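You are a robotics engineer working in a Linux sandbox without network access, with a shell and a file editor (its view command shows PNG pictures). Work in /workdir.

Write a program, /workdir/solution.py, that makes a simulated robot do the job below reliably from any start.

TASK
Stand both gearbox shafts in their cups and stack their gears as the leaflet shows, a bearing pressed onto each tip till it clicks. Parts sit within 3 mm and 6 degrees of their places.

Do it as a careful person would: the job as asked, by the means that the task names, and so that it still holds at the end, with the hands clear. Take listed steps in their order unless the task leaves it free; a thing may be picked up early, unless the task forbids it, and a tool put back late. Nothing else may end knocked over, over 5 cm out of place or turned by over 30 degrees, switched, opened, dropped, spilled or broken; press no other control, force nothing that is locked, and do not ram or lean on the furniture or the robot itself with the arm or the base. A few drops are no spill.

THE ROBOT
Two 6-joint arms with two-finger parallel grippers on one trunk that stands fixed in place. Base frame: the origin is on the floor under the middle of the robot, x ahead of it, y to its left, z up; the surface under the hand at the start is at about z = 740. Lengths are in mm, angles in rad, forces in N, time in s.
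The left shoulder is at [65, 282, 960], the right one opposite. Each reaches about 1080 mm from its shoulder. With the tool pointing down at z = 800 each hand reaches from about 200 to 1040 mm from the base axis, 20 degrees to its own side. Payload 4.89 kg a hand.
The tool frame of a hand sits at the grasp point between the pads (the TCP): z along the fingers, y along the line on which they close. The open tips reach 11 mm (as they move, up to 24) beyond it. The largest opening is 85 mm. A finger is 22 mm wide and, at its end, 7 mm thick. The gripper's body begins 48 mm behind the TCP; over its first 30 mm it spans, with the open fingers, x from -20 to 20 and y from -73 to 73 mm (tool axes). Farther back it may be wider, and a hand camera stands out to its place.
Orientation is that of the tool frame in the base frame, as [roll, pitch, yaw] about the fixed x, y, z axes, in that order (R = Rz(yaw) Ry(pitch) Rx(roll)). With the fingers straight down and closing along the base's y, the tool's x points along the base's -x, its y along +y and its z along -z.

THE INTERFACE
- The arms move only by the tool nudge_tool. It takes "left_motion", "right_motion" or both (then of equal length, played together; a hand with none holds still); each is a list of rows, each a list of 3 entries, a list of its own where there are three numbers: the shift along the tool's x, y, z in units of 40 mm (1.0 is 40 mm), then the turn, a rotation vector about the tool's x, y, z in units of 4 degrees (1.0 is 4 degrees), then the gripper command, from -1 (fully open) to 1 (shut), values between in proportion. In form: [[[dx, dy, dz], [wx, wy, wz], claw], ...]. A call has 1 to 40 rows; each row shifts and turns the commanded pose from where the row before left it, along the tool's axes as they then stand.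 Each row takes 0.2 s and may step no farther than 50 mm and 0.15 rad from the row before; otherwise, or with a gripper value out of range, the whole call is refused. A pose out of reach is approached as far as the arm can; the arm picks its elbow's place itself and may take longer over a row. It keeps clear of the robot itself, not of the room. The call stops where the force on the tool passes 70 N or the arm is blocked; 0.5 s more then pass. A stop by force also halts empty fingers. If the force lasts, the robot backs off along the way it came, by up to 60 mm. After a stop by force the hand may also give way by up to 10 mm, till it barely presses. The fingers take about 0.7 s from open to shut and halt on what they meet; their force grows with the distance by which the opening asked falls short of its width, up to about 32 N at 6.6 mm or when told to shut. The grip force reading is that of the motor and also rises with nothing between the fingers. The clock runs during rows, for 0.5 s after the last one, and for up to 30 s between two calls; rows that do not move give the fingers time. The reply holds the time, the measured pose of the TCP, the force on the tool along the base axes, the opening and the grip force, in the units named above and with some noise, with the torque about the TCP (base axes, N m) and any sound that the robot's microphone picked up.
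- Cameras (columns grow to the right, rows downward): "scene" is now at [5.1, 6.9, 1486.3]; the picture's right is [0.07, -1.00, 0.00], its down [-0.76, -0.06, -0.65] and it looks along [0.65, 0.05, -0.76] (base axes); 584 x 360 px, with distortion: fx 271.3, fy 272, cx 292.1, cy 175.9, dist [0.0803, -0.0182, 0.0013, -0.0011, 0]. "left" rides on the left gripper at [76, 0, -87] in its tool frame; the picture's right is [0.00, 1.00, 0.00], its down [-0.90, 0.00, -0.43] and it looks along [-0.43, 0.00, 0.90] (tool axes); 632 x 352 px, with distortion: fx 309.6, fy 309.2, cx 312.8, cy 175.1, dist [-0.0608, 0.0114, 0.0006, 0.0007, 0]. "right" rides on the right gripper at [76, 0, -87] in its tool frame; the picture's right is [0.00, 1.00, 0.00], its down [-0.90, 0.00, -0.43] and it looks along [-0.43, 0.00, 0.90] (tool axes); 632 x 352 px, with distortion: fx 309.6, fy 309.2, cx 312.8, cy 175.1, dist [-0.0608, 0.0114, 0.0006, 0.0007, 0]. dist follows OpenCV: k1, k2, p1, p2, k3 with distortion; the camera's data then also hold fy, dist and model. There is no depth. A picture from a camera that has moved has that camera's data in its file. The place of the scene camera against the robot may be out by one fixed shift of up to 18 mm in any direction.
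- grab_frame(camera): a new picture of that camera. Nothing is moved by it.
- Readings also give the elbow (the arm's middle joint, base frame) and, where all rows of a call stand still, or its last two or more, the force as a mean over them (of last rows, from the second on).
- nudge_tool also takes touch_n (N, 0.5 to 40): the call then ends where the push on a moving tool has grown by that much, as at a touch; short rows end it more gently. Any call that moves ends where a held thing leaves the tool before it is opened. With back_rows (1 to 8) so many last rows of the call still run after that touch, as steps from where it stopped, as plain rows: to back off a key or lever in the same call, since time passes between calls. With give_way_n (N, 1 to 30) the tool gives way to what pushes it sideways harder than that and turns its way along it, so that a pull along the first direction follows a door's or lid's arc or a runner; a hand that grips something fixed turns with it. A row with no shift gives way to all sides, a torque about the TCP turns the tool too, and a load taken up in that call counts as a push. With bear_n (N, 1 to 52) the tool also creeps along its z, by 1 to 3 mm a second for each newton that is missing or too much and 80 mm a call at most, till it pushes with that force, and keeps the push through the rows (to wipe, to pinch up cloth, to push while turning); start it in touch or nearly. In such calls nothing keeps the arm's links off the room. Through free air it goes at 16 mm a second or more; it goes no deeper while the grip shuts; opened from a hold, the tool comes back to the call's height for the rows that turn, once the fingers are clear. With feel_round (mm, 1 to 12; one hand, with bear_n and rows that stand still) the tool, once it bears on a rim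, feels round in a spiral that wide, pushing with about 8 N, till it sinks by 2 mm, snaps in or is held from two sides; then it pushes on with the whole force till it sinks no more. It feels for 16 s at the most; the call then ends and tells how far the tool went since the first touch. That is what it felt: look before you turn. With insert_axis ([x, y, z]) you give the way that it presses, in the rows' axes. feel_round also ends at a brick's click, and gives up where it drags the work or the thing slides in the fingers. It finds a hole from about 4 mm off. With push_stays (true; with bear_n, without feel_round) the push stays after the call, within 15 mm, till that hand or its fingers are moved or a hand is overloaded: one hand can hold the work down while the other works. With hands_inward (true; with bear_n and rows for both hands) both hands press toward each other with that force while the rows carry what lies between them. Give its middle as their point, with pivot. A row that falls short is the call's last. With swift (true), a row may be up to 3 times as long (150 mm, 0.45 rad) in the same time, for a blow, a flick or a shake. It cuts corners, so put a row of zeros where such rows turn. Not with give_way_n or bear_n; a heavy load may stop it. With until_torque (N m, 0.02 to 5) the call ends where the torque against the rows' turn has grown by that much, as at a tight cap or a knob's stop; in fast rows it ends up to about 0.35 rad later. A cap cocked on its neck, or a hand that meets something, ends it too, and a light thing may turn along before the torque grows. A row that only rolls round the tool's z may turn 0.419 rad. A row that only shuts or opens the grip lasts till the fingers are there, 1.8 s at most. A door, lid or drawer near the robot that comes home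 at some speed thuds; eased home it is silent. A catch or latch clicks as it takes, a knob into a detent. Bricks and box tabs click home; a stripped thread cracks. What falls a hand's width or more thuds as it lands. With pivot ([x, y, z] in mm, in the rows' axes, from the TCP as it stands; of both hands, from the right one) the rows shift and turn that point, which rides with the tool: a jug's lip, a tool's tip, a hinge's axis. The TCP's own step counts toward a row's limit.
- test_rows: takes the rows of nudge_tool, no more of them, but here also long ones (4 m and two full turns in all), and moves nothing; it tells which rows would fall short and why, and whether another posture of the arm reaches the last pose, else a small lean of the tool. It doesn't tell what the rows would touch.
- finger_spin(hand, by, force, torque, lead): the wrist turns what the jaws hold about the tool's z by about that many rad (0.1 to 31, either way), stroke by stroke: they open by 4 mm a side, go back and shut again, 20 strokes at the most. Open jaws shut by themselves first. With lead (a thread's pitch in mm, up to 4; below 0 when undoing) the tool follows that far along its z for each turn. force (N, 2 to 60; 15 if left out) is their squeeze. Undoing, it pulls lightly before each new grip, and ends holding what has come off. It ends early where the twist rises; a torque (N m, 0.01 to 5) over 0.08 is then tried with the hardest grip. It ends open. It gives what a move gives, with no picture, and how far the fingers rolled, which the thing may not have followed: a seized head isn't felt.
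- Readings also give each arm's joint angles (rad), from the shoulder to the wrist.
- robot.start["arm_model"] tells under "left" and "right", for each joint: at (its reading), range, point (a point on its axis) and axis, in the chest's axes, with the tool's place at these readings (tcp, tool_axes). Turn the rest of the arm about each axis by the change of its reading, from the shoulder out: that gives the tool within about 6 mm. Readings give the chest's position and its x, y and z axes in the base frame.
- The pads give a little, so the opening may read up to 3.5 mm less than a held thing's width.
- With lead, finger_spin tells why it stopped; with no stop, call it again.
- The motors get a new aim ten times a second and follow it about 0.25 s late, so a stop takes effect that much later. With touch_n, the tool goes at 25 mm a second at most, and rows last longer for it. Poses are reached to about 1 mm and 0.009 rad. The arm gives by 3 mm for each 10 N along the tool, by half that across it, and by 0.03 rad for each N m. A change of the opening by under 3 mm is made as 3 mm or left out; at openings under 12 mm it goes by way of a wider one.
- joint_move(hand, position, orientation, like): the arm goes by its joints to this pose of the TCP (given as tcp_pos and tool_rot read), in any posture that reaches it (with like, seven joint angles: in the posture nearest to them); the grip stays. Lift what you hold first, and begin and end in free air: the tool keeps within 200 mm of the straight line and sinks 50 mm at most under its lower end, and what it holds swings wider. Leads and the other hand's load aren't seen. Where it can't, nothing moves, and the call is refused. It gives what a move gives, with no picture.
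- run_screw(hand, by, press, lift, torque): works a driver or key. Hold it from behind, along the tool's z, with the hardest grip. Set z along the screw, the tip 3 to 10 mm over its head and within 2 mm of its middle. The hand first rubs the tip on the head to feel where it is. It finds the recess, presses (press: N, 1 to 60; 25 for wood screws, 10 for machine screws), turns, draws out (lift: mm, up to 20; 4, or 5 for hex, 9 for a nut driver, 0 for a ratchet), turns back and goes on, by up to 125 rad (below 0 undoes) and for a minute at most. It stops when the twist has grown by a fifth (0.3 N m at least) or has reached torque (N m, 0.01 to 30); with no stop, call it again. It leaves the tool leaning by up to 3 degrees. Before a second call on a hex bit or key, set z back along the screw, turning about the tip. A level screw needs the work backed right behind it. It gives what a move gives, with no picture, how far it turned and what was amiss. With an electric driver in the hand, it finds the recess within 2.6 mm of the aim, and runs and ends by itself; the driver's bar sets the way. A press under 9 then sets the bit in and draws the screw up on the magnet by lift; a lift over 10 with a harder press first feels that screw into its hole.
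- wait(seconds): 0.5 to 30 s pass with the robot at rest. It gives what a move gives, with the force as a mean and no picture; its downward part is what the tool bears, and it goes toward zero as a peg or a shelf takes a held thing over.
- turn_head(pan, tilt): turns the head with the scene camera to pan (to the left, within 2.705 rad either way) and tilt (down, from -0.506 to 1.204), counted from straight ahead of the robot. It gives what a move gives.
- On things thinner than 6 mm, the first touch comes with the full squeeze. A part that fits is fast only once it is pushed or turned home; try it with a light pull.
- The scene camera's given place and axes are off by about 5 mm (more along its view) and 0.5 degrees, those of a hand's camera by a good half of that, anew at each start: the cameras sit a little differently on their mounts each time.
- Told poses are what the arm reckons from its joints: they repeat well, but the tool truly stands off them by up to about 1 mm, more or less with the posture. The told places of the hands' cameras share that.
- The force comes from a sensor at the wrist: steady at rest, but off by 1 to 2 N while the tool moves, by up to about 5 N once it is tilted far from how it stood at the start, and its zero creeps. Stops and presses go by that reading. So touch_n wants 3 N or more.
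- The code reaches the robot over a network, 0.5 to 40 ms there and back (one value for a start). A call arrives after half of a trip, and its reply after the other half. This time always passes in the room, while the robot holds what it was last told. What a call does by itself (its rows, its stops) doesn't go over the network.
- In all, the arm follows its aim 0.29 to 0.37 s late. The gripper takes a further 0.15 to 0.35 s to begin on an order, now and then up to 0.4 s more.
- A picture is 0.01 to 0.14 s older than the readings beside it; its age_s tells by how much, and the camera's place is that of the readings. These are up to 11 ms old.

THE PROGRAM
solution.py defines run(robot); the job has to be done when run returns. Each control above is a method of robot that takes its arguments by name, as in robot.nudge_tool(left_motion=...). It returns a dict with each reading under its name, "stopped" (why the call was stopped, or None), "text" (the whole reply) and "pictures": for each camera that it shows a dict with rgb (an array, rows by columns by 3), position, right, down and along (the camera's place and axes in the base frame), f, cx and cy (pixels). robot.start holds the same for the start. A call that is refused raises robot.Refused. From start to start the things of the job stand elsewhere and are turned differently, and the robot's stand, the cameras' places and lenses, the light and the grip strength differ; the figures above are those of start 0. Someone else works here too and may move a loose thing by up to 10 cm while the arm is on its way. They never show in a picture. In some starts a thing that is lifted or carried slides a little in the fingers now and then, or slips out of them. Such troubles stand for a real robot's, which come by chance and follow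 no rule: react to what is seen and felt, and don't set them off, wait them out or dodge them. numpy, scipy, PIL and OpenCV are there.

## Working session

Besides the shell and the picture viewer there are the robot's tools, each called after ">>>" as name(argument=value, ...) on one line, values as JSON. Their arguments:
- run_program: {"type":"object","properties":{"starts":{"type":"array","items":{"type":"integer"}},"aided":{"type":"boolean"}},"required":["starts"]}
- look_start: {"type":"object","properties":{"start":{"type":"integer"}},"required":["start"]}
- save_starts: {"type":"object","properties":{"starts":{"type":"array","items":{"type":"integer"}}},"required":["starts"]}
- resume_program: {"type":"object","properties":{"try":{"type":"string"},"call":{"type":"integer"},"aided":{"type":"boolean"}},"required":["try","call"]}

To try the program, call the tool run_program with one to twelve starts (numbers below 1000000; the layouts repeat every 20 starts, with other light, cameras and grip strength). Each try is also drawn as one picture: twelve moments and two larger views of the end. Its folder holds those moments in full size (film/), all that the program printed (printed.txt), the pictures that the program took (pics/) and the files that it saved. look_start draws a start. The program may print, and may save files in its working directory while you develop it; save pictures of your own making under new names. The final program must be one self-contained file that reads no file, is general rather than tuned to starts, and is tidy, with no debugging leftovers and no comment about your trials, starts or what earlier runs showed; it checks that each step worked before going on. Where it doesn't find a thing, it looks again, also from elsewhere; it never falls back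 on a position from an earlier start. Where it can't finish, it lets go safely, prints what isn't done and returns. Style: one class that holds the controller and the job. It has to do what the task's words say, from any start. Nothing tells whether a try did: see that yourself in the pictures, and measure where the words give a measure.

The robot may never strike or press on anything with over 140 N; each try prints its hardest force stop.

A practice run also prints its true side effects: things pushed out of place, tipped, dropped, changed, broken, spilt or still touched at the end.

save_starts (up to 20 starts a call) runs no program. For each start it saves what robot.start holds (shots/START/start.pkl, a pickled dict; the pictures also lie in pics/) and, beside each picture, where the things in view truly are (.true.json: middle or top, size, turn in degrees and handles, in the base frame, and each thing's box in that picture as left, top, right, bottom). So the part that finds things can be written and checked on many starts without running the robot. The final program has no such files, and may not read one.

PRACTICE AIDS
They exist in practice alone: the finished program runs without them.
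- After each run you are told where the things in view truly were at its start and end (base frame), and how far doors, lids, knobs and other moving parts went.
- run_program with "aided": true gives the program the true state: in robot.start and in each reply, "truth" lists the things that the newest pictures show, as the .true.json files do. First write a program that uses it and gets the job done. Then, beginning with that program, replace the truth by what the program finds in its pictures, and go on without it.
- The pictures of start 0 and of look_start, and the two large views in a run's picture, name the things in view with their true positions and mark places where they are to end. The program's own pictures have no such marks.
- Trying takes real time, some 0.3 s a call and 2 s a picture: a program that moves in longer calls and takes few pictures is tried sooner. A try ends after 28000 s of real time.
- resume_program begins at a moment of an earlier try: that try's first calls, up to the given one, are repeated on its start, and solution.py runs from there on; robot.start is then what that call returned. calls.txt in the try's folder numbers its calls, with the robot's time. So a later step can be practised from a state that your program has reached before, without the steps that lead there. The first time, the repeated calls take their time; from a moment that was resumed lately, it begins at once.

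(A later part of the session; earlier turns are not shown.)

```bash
        stand = [block(self.stand @ pose(PLATE * UP), 55, 100, 0)]
        stand += [block(self.stand @ pose(at), 0, 0, 19) for at in CUPS]
        return np.array(self.fixtures + stand + [one for thing in things for one in blocks_of(thing)])

    def last_look(self, hand, thing, views):
        """The part as it lies between the open fingers, or None if it is not there any more."""
        view = self.look(hand)
        if thing.kind in SHAFTS:
            seen = fit_shaft([view], thing.kind, thing.pose)
        else:
            seen = fit([view], thing.kind, [thing.pose], lattice((3, 3, 0), 0.75), (3, 3, 0, 0, 0, 5), thing.pose[:3, :3])
        if seen.score < 0.17 or norm(middle(seen) - middle(thing)) > 3.5:
            return None
        return seen

    def pick(self, hand, thing, views):
        """Take a part and lift it. Tells whether it is in the hand."""
        blocks = self.obstacles(thing)
        grasp = plan_grasp(thing, blocks, self.failed)
        across = grasp.tool[:3, 1]
        back = unit(UP - across[2] * across)
        flat = thing.kind is WASHER and grasp.room < 2.5
        self.grip(hand, grasp.opening)
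        arrived = self.travel(hand, pose(30 * back) @ grasp.tool) and self.feel(hand, grasp.tool) < 2
        seen = arrived and self.last_look(hand, thing, views)
        if seen:
            aside = (middle(seen) - self.tool(hand)[:3, 3]) @ across
            if abs(aside) > 0.8:
                self.shift(hand, aside * across)
            if flat:
                self.feel(hand, pose(-3 * back) @ self.aim[hand])
            self.grip(hand, 0)
        if not seen or abs(self.width(hand) - thing.kind.width) > 1.5:
            self.failed.append(grasp.tool)
            self.grip(hand, grasp.opening)
            self.shift(hand, 30 * back, 10)
            return False
        self.forget(thing)
        self.load = SimpleNamespace(kind=thing.kind, hand=hand, pose=centred(seen, self.tool(hand)), source=self.aim[hand])
        away = self.way_out(seen)
        if away.any():
            self.feel(hand, pose(away + 0.6 * UP) @ self.aim[hand], 6)
        self.feel(hand, pose(16 * UP) @ self.aim[hand], 12)
        return self.keeps_load()

    def way_out(self, thing):
        """The level shift that takes a part out from under the washers which overhang it."""
        shift = np.zeros(3)
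        for other in self.loose:
            away = (middle(thing) - middle(other)) * (1, 1, 0)
            if other.kind is WASHER:
                shift += unit(away) * max(3 + (thing.kind.width + WASHER.width) / 2 - norm(away), 0)
        return shift

    def release(self):
        hand, width = self.load.hand, self.load.kind.width
        self.load = None
        self.grip(hand, width + 9)
        self.shift(hand, 12 * UP, 6)

    def put_back(self):
        """Return the load, if there still is one, to where it was taken from."""
        hand, source = self.load.hand, self.load.source
        if self.keeps_load() and self.travel(hand, pose(25 * UP) @ source):
            self.feel(hand, source)
        if self.keeps_load():
            self.release()
        self.load = None

    # ------------------------------------------------------------------------------ fitting parts

    def on_axis(self, cup, height):
        return apply(self.stand, CUPS[cup] + height * UP)

    def load_height(self):
        return (self.tool(self.load.hand) @ self.load.pose)[2, 3] - self.height(0)

    def seat(self, kind, cup):
        """The height at which the lower face of the next part comes to rest."""
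        if kind in SHAFTS:
            return CUP_FLOOR
        below = [part for part in self.built if part.cup == cup and part.kind is not BUSH][-1]
        return below.pose[2, 3] + (below.kind.steps[1][2] if below.kind in SHAFTS else below.kind.height)

    def follow_load(self, view):
        """See how the load sits between the fingers."""
        load, tool = self.load, self.tool(self.load.hand)
        where = tool @ load.pose
        if load.kind in SHAFTS:
            seen = fit([view], load.kind, [where], lattice((8,), 0.5) * where[:3, 2], (0, 0, 3, 0, 0, 0), where[:3, :3])
        else:
            axes = tool[:3, :3]
            seen = fit([view], load.kind, [where], lattice((1, 0, 0), 0.5) @ axes.T, (1, 0.3, 0, 0, 0, 5), axes)
            centre = pose(middle(seen), axes)
            guesses = [centre @ pose(axes=turn(y=pitch)) @ inv(centre) @ where for pitch in (0, -8, 8, -16, 16)]
            slid = fit([view], load.kind, guesses, lattice((7, 0, 7), 0.7) @ axes.T, (3, 0.3, 3, 0, 8, 5), axes)
            if slid.score > 1.35 * seen.score:
                seen = slid
        if seen.score > (0.08 if load.kind in SHAFTS else 0.17):
            load.pose = inv(tool) @ seen.pose

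    def follow_stand(self, view):
        """See where the stand is now. Tells whether it is about where it was."""
        load = SimpleNamespace(kind=self.load.kind, pose=self.tool(self.load.hand) @ self.load.pose)
        stand = fit_level([without(view, self.placed() + [load])], STAND, self.stand, 6)
        if stand.score > 0.22:
            self.stand = pose((*stand.pose[:2, 3], self.height(0)), stand.pose[:3, :3])
        return stand.score > 0.22

    def over(self, cup, height, aside=(0, 0), spin=0):
        return held_over(self.load, self.on_axis(cup, height) + (*aside, 0), heading(self.stand[:3, :3]) + spin)

    def line_up(self, cup, height):
        """Bring the load over a cup and look at both. Tells whether the load is still held."""
        hand = self.load.hand
        for _ in range(3):
            self.travel(hand, self.over(cup, height))
            if not self.keeps_load():
                return False
            view = self.look(hand)
            self.follow_load(view)
            if self.follow_stand(view):
                return True
            self.find_stand(hand)
        raise RuntimeError('the gear stand was not seen under the part')

    def enter(self, cup, mouth, goal, needed):
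        """Lower the load past a mouth by the needed depth, feeling for the way in. Gives the shift that worked."""
        hand = self.load.hand
        for aside in ((0, 0), (1.3, 0), (-1.3, 0), (0, 1.3), (0, -1.3), (2.6, 0), (-2.6, 0), (4, 0), (-4, 0)):
            self.move(hand, self.over(cup, mouth + 5, aside), 8)
            if self.keeps_load():
                self.feel(hand, self.over(cup, goal, aside))
            if not self.keeps_load():
                break
            if self.load_height() < mouth - needed:
                return aside
            self.shift(hand, (mouth + 5 - self.load_height()) * UP, 8)
        return None

    def mesh_keys(self, cup, goal, aside):
        """Turn a keyed gear till it passes the splines' ends; the deeper it sinks, the less it is off."""
        hand, spin = self.load.hand, 0
        for way in (1, -1, -1):
            sunk = SHOULDER - self.load_height()
            if sunk > 8.5 or not self.keeps_load():
                return
            self.shift(hand, (sunk + 1) * UP, 4)
            spin += way * np.clip((6.6 - sunk) / 0.175, 8, 25)
            self.move(hand, self.over(cup, SHOULDER + 1, aside, spin))
            self.feel(hand, self.over(cup, goal, aside, spin))

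    def stand_shaft(self, cup):
        if self.line_up(cup, 10) and self.enter(cup, 0, CUP_FLOOR + 1, 10):
            self.release()

    def thread(self, cup):
        """Feed a ring down the shaft as far as the palm allows, and let it settle."""
        kind = self.load.kind
        if not self.line_up(cup, TIP + 10):
            return
        goal = max(self.seat(kind, cup) + 3, TIP - 44 - self.load.pose[2, 3])
        aside = self.enter(cup, TIP, goal, 6)
        if aside and kind.keyed:
            self.mesh_keys(cup, goal, aside)
        if aside:
            self.release()

    def excess(self, hand, kind, cup):
        """By how much the top of the stack is felt above where the new part's should be."""
        top = self.seat(kind, cup) + kind.height
        lowest = max(top - 8, TIP - 69)
        felt = self.touch(hand, self.on_axis(cup, TIP + 14), TIP + 14 - lowest,
                          0 if kind in SHAFTS else 19.5, heading(self.stand[:3, :3]))
        return min(lowest - top, 0) if felt is None else felt - self.height(top)

    def jog(self, hand, kind, cup, height, spin):
        """Take a ring that has caught on the shaft, turn it a little and let it go again."""
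        place = self.on_axis(cup, max(height + 2, TIP - 68) + reach(kind.width))
        yaw = heading(self.stand[:3, :3])
        self.rise(hand)
        self.grip(hand, kind.width + 9)
        self.feel(hand, pose(place, turn(z=yaw) @ DOWN))
        self.grip(hand, 0)
        if abs(self.width(hand) - kind.width) < 2:
            self.feel(hand, pose(4 * UP) @ self.aim[hand], 8)
            self.move(hand, pose(self.aim[hand][:3, 3], turn(z=yaw + spin) @ DOWN))
        self.grip(hand, kind.width + 9)

    def settled(self, hand, kind, cup):
        """Feel whether the part is in its place, and help it down if it has caught on the way."""
        for spin in (22, 22, -15, 30, -22, 0):
            excess = self.excess(hand, kind, cup)
            if excess < 1.7 or kind in SHAFTS:
                return abs(excess) < min(kind.height - 0.6, 3)
            self.jog(hand, kind, cup, self.seat(kind, cup) + excess, spin)
        raise RuntimeError('the %s does not go down to its place' % kind.name)

    def press_bearing(self, hand, cup):
        for force in (30, 40):
            self.touch(hand, self.on_axis(cup, TIP + 4), 16, 17, heading(self.stand[:3, :3]))
            self.shift(hand, -25 * UP, 1.5, touch_n=force)
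            clicked = any(word in str(self.reply.get('heard')) for word in ('snap', 'click'))
            self.rise(hand)
            if clicked:
                return
        raise RuntimeError('the bearing did not click')

    def install(self, kind, cup):
        for _ in range(7):
            hand, thing, views = self.locate(kind, cup)
            if self.pick(hand, thing, views):
                (self.stand_shaft if kind in SHAFTS else self.thread)(cup)
            if self.load:
                self.put_back()
            left_at = self.tool(hand)[:3, 3]
            if norm((left_at - self.on_axis(cup, 0))[:2]) < 25 and self.settled(hand, kind, cup):
                if kind is BEARING:
                    self.press_bearing(hand, cup)
                self.built.append(SimpleNamespace(kind=kind, cup=cup, pose=pose(CUPS[cup] + self.seat(kind, cup) * UP)))
                return
            if self.missing([kind]):
                self.notice(self.look_about(left_at))
        raise RuntimeError('the %s could not be put in place' % kind.name)

    def run(self):
        try:
            self.set_up()
            for kind, cup in LEAFLET:
                self.install(kind, cup)
            print('Both shafts are built and both bearings have clicked.')
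        except (RuntimeError, self.robot.Refused) as trouble:
            print('Stopped: %s.' % trouble)
            print('Not done: %s.' % ', '.join(kind.name for kind, _ in LEAFLET[len(self.built):]))
            if self.load:
                self.put_back()
        for hand in SIDES:
            self.park(hand)


def run(robot):
    GearboxJob(robot).run()
E
python - <<'E'
from ed import F
f=F('p1.py')
f.rep('def without','    return Simple','''def hulls(things):
    """A convex set of points for each step of each thing."""
    angles = np.linspace(0, 2 * np.pi, 16)
    return [apply(thing.pose, np.vstack([circle(radius, angles, low), circle(radius, angles, high)]))
            for thing in things for radius, low, high, _ in thing.kind.steps]


def without(view, things):
    """The view with known things blanked out."""
    free = uncovered(view, hulls(things), 10)
''')
f.rep('def face_colours','def cup_pairs','''def colour_along(view, points):
    return colour_name(np.median(sample(view.rgb, project(view, points)[None])[0], 0))


def ring_colours(view, place):
    """The colours that a ring may have whose bore shows near a place."""
    angles = np.linspace(0, 6.1, 36)
    return {colour_along(view, place + circle(radius, angles)) for radius in (8, 10, 12)}


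def face_colours(views, thing):
    radius = 11 if thing.kind is BEARING else thing.kind.bore / 2 + 1.2
    points = apply(thing.pose, circle(radius, np.linspace(0, 6.1, 36), thing.kind.height))
    return {colour_along(view, points) for view in views}


''')
f.sub('def held_over','''def centred(thing, tool):
    """A thing's pose in the tool frame once the closing fingers have squared it between them."""
    centre = apply(inv(tool), middle(thing)) * (1, 0, 1)
    axis = unit(thing.pose[:3, 2] @ tool[:3, :3] * (1, 0, 1))
    return pose(centre - thing.kind.height / 2 * axis, np.c_[np.cross(LEVEL[1], axis), LEVEL[1], axis])


def held_over''')
E
cat > dbg.py <<'E'


# ======== development wrapper ========
import pickle, time, traceback
np.set_printoptions(precision=1, suppress=True, linewidth=200)
class Rec:
    def __init__(s, robot):
        s.r = robot; s.start = robot.start; s.Refused = robot.Refused; s.n = 0; s.np = 0; s.truth = robot.start.get('truth')
        s.f = open('rec.pkl', 'wb') if not hasattr(robot, 'fake') else None
        s.save('start', {}, robot.start)
    def save(s, name, k, r):
        r = dict(r); r['pictures'] = {c: {**p, 'rgb': cv2.imencode('.png', p['rgb'], [cv2.IMWRITE_PNG_COMPRESSION, 1])[1]} for c, p in (r.get('pictures') or {}).items()} if s.f else 0
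        if s.f: pickle.dump((name, k, r), s.f); s.f.flush()
    def __getattr__(s, name):
        def call(**k):
            r = getattr(s.r, name)(**k); s.n += 1; s.save(name, k, r); s.truth = r.get('truth') or s.truth
            st = r.get('stopped') or ''
            if r.get('heard') or (st and 'changed by' not in st) or 'out of reach' in r.get('text', ''):
                log('    !', r.get('heard'), st[:70], 'REACH' if 'out of reach' in r.get('text', '') else '', r.get('left_tcp_pos' if 'left_motion' in k else 'right_tcp_pos'))
            return r
        return call
G = SimpleNamespace()
def log(*a): print('[%d]' % G.rec.n, *a, file=G.out, flush=True)
def fmt(x):
    if isinstance(x, Kind): return x.name
    if isinstance(x, SimpleNamespace) and hasattr(x, 'kind'):
        t = min(G.rec.truth or [], key=lambda t: norm(middle(x) - t['centre']), default=None)
        e = ' err%s' % (middle(x) - t['centre']) + ('/%d' % t['tilt'] if t['tilt'] else '') if t and norm(middle(x) - t['centre']) < 15 else ''
        return '<%s %s lean%s s%.2f%s>' % (x.kind.name, middle(x), lean(x.pose[:3, 2])[:2], getattr(x, 'score', 0), e)
    if isinstance(x, SimpleNamespace) and hasattr(x, 'room'):
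        return '<yaw %d lean%s open %.0f room %.1f cost %.1f z %.1f>' % (heading(x.tool[:3, :3] @ DOWN), lean(-x.tool[:3, 2])[:2], x.opening, x.room, x.cost, x.tool[2, 3])
    if isinstance(x, SimpleNamespace): return 'v'
    if isinstance(x, np.ndarray): return str(x[:3, 3]) if x.shape == (4, 4) else str(x) if x.size < 5 else '#'
    if isinstance(x, (list, tuple)): return '(' + ','.join(map(fmt, x)) + ')' if len(x) < 5 else '..'
    if isinstance(x, float): return '%.1f' % x
    return str(x)
def traced(f, after=None, args=True):
    def g(*a, **k):
        t = time.process_time(); r = f(*a, **k); t = time.process_time() - t
        log(f.__name__, ' '.join(fmt(x) for x in a if not isinstance(x, GearboxJob)) if args else '', '->', fmt(r), after(a[0]) if after else '', '%.0fs' % t if t > 3 else '')
        return r
    return g
def held(j): return fmt(SimpleNamespace(kind=j.load.kind, pose=j.tool(j.load.hand) @ j.load.pose)) + ' in hand %s' % middle(j.load) if j.load else ''
J = GearboxJob
for n in ('excess', 'jog', 'enter', 'mesh_keys', 'press_bearing', 'put_back', 'survey', 'inspect_ring', 'inspect_shaft', 'touch'): setattr(J, n, traced(getattr(J, n)))
J.last_look = traced(J.last_look, args=False)
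J.calibrate = traced(J.calibrate, lambda j: [m[:3, 3] for m in j.mount.values()])
J.find_stand = traced(J.find_stand, lambda j: j.stand[:3, 3])
J.follow_stand = traced(J.follow_stand, lambda j: j.stand[:3, 3])
J.follow_load = traced(J.follow_load, held)
J.pick = traced(J.pick, held, False)
J.notice = traced(J.notice, lambda j: 'missing %s' % [k.name for k in j.missing(RINGS + SHAFTS)] + ''.join('\n      ' + fmt(t) for t in j.loose))
_feel = J.feel
def feel(j, hand, goal, force=4):
    r = _feel(j, hand, goal, force)
    if j.load and r > 1.5: log('      feel left %.1f h %.1f F' % (r, j.load_height()), j.reply[hand + '_wrist_force'], j.reply[hand + '_torque'], held(j))
    return r
J.feel = feel
plan_grasp = traced(plan_grasp, args=False)
_install = J.install
def install(j, kind, cup):
    log('=====', len(j.built), kind.name, 't', j.reply['t'])
    if G.rec.f: pickle.dump({k: v for k, v in vars(j).items() if k not in ('robot', 'reply', 'loose', 'built')} | {k: [{**vars(t), 'kind': t.kind.name} for t in getattr(j, k)] for k in ('loose', 'built')}, open('state%d.pkl' % G.rec.n, 'wb'))
    _install(j, kind, cup)
J.install = install
def run(robot):
    G.rec = Rec(robot); G.out = getattr(robot, 'fake', None) or open('log.txt', 'w')
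    GearboxJob(G.rec).run()
    print('cpu %.0f' % time.process_time())
E
cat > mk.sh <<'E'
cat p1.py p2.py > final.py; if [ "$1" = final ]; then cp final.py solution.py; else cat final.py dbg.py > solution.py; fi
E
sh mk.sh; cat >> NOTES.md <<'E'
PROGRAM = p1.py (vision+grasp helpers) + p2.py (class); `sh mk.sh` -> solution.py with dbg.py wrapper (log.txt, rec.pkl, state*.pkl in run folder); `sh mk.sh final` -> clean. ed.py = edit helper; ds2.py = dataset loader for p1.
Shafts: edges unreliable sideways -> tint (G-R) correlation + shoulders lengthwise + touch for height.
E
cat > t2.py <<'E'
from ds2 import *
import final as S
for s in STARTS:
    o=origin(s)+[0,0,793]; vs=survey(s); T=list({tuple(t['centre']):t for v in vs for t in v.truth}.values())
    j=S.GearboxJob(SimpleNamespace(start=L('shots/0/start.pkl'))); j.stand=pose(o); t0=time.time()
    b=S.fit_level(vs,S.BOARD,j.stand,12,1.5); t1=time.time(); j.notice(vs)
    print(s,'%.0fs %.0fs'%(t1-t0,time.time()-t1),b.pose[:3,3]-o,len(j.loose),[k.name for k in j.missing(S.RINGS+S.SHAFTS)])
    for th in j.loose:
        t=min(T,key=lambda t:norm(middle(th)-t['centre'])); e=middle(th)-t['centre']
        if th.score<.4 or 2<norm(e)<30 or (norm(e)>=30 and th.kind not in (S.WASHER,S.BEARING)): print('    ',th.kind.name,t['name'],e,'%.2f'%th.score,t['tilt'],lean(th.pose[:3,2]))
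E
time python t2.py
```

```text
1 1s 24s [-5.18  0.13 -1.23] 19 []
     pinion shaft pinion shaft [ 2.57 -0.72 -0.93] 0.40 92 [-92.    -0.19   0.  ]
     flanged shaft flanged shaft [ 1.66 -0.09 -2.02] 0.51 92 [92.    0.27 -0.  ]
     steel necked gear necked gear [ 0.57  0.24 -1.16] 0.34 0 [0. 0. 0.]
     blue necked gear necked gear [-0.03  0.18 -0.03] 0.37 0 [0. 0. 0.]
     plain gear plain gear [-0.28 -0.19  0.03] 0.31 0 [0. 0. 0.]
     large plain gear large plain gear [-0.17 -0.4   0.18] 0.39 0 [0. 0. 0.]
     drilled gear drilled gear [-0.07  0.36 -0.08] 0.37 0 [0. 0. 0.]
4 1s 37s [-5.06 -0.07 -1.6 ] 19 []
     pinion shaft pinion shaft [ 2.51 -0.88 -0.94] 0.44 92 [-92.     0.14   0.  ]
     flanged shaft flanged shaft [ 1.92  0.33 -1.99] 0.44 92 [92.    0.29 -0.  ]
     blue necked gear necked gear [-0.04  0.03 -0.16] 0.31 0 [0. 0. 0.]
     steel necked gear necked gear [0.09 0.02 0.09] 0.39 0 [0. 0. 0.]
     large plain gear large plain gear [ 0.05 -0.04 -0.39] 0.30 0 [0. 0. 0.]
     small gear small gear [-0.18  0.31  0.34] 0.29 0 [0. 0. 0.]
     plain gear plain gear [ 0.37 -0.18 -0.64] 0.28 0 [0. 0. 0.]
     drilled gear drilled gear [ 0.17  0.03 -0.73] 0.25 0 [0. 0. 0.]
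6 1s 57s [-5.55  0.08 -2.1 ] 19 []
     pinion shaft pinion shaft [ 1.81 -0.87 -0.92] 0.39 92 [-92.     0.19   0.  ]
     flanged shaft flanged shaft [ 1.12  0.71 -2.03] 0.44 92 [92.    0.54 -0.  ]
     steel necked gear necked gear [-0.44  0.14 -0.73] 0.33 0 [0. 0. 0.]
     plain gear plain gear [-0.26  0.09 -0.86] 0.31 0 [0. 0. 0.]
     blue necked gear necked gear [-0.    0.31 -0.98] 0.29 0 [0. 0. 0.]
     small gear small gear [-0.65  0.53  0.11] 0.20 0 [0. 0. 0.]
     drilled gear drilled gear [ 0.11  0.15 -0.88] 0.21 20 [  0.76 -19.68   0.  ]
8 1s 32s [-5.1  -0.25 -1.66] 19 []
     pinion shaft pinion shaft [ 2.61 -1.44 -0.94] 0.43 92 [-92.    0.2   0. ]
     flanged shaft flanged shaft [ 1.63  0.01 -1.99] 0.47 92 [92.    0.48 -0.  ]
     steel necked gear necked gear [ 0.26 -0.37 -0.05] 0.34 0 [0. 0. 0.]
     blue necked gear necked gear [ 0.13 -0.39 -0.65] 0.39 0 [0. 0. 0.]
     drilled gear drilled gear [-0.12 -0.46 -0.43] 0.34 0 [0. 0. 0.]
     plain gear plain gear [ 0.2  -0.5  -0.43] 0.29 0 [0. 0. 0.]
     large plain gear large plain gear [ 0.29 -0.48 -0.5 ] 0.30 0 [0. 0. 0.]
10 1s 38s [-5.33  0.01 -1.87] 19 []
     pinion shaft pinion shaft [ 2.35 -0.68 -0.96] 0.41 92 [-92.     0.32   0.  ]
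     flanged shaft flanged shaft [ 0.69 -0.03 -1.98] 0.49 92 [92.   0.4 -0. ]
     large drilled gear large drilled gear [-0.51 -0.24 -0.01] 0.34 0 [0. 0. 0.]
     steel necked gear necked gear [-0.36 -0.21 -0.01] 0.31 0 [0. 0. 0.]
     small gear small gear [-0.23  0.28  0.13] 0.37 0 [0. 0. 0.]
     blue necked gear necked gear [-0.11  0.11 -0.02] 0.40 0 [0. 0. 0.]
     collar shaft collar [ 0.49  0.42 -7.5 ] 0.25 38 [0. 0. 0.]
     plain gear plain gear [-0.35 -0.36 -1.22] 0.26 0 [0. 0. 0.]
     drilled gear drilled gear [ 0.2   0.09 -0.69] 0.30 0 [0. 0. 0.]
     large plain gear large plain gear [-0.26 -0.3  -1.33] 0.28 0 [0. 0. 0.]
13 1s 47s [-5.96 -0.35 -0.93] 20 []
     pinion shaft pinion shaft [ 1.85 -1.42 -0.93] 0.42 92 [-92.    0.8   0. ]
     flanged shaft flanged shaft [ 1.58  0.6  -1.99] 0.39 92 [92.    0.16 -0.  ]
     large drilled gear large drilled gear [ 0.02  0.22 -0.38] 0.34 0 [0. 0. 0.]
     small gear small gear [-0.57 -0.26 -0.06] 0.39 0 [0. 0. 0.]
     blue necked gear necked gear [-0.43 -0.36 -0.29] 0.38 0 [0. 0. 0.]
     collar plain gear [ 98.39  50.54 -11.13] 0.41 0 [0. 0. 0.]
     large plain gear large plain gear [ 0.05  0.33 -1.05] 0.31 0 [0. 0. 0.]
     drilled gear drilled gear [-0.24 -0.2  -0.12] 0.34 0 [0. 0. 0.]
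     steel necked gear necked gear [ 0.13  0.16 -0.13] 0.30 0 [0. 0. 0.]
     plain gear plain gear [ 0.36  0.25 -1.82] 0.24 0 [0. 0. 0.]
16 1s 36s [-5.28  0.18 -1.67] 19 []
     pinion shaft pinion shaft [ 2.82 -1.14 -0.93] 0.41 92 [-92.   -0.3   0. ]
     flanged shaft flanged shaft [ 1.52  0.43 -2.  ] 0.41 92 [92.    0.79 -0.  ]
     large drilled gear large drilled gear [ 0.03  0.09 -0.55] 0.32 0 [0. 0. 0.]
     small gear small gear [0.21 0.22 0.42] 0.34 0 [0. 0. 0.]
     blue necked gear necked gear [ 0.43 -0.04 -0.12] 0.35 0 [0. 0. 0.]
     large plain gear large plain gear [-0.25  0.28 -0.47] 0.30 0 [0. 0. 0.]
     steel necked gear necked gear [-0.26  0.1   0.09] 0.29 0 [0. 0. 0.]
     plain gear plain gear [-0.17  0.21 -0.5 ] 0.26 0 [0. 0. 0.]
     drilled gear drilled gear [ 0.46 -0.15 -0.38] 0.29 0 [0. 0. 0.]
18 1s 25s [-5.86  8.   -0.73] 20 []
     pinion shaft pinion shaft [ 2.04 -1.75 -0.92] 0.39 92 [-92.     0.95   0.  ]
     flanged shaft flanged shaft [ 1.38  0.76 -1.98] 0.40 92 [92.    0.51 -0.  ]
     large drilled gear large drilled gear [-0.46  0.79  0.13] 0.35 0 [0. 0. 0.]
     steel necked gear necked gear [ 0.35  1.21 -1.08] 0.32 0 [0. 0. 0.]
     collar flanged shaft [  91.33 -137.57    1.99] 0.34 92 [0. 0. 0.]
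     plain gear plain gear [ 0.08  0.75 -1.45] 0.26 0 [0. 0. 0.]
     large plain gear large plain gear [-0.04  0.86 -1.05] 0.26 0 [0. 0. 0.]
real	5m8.088s
user	5m7.407s
sys	0m0.931s
```

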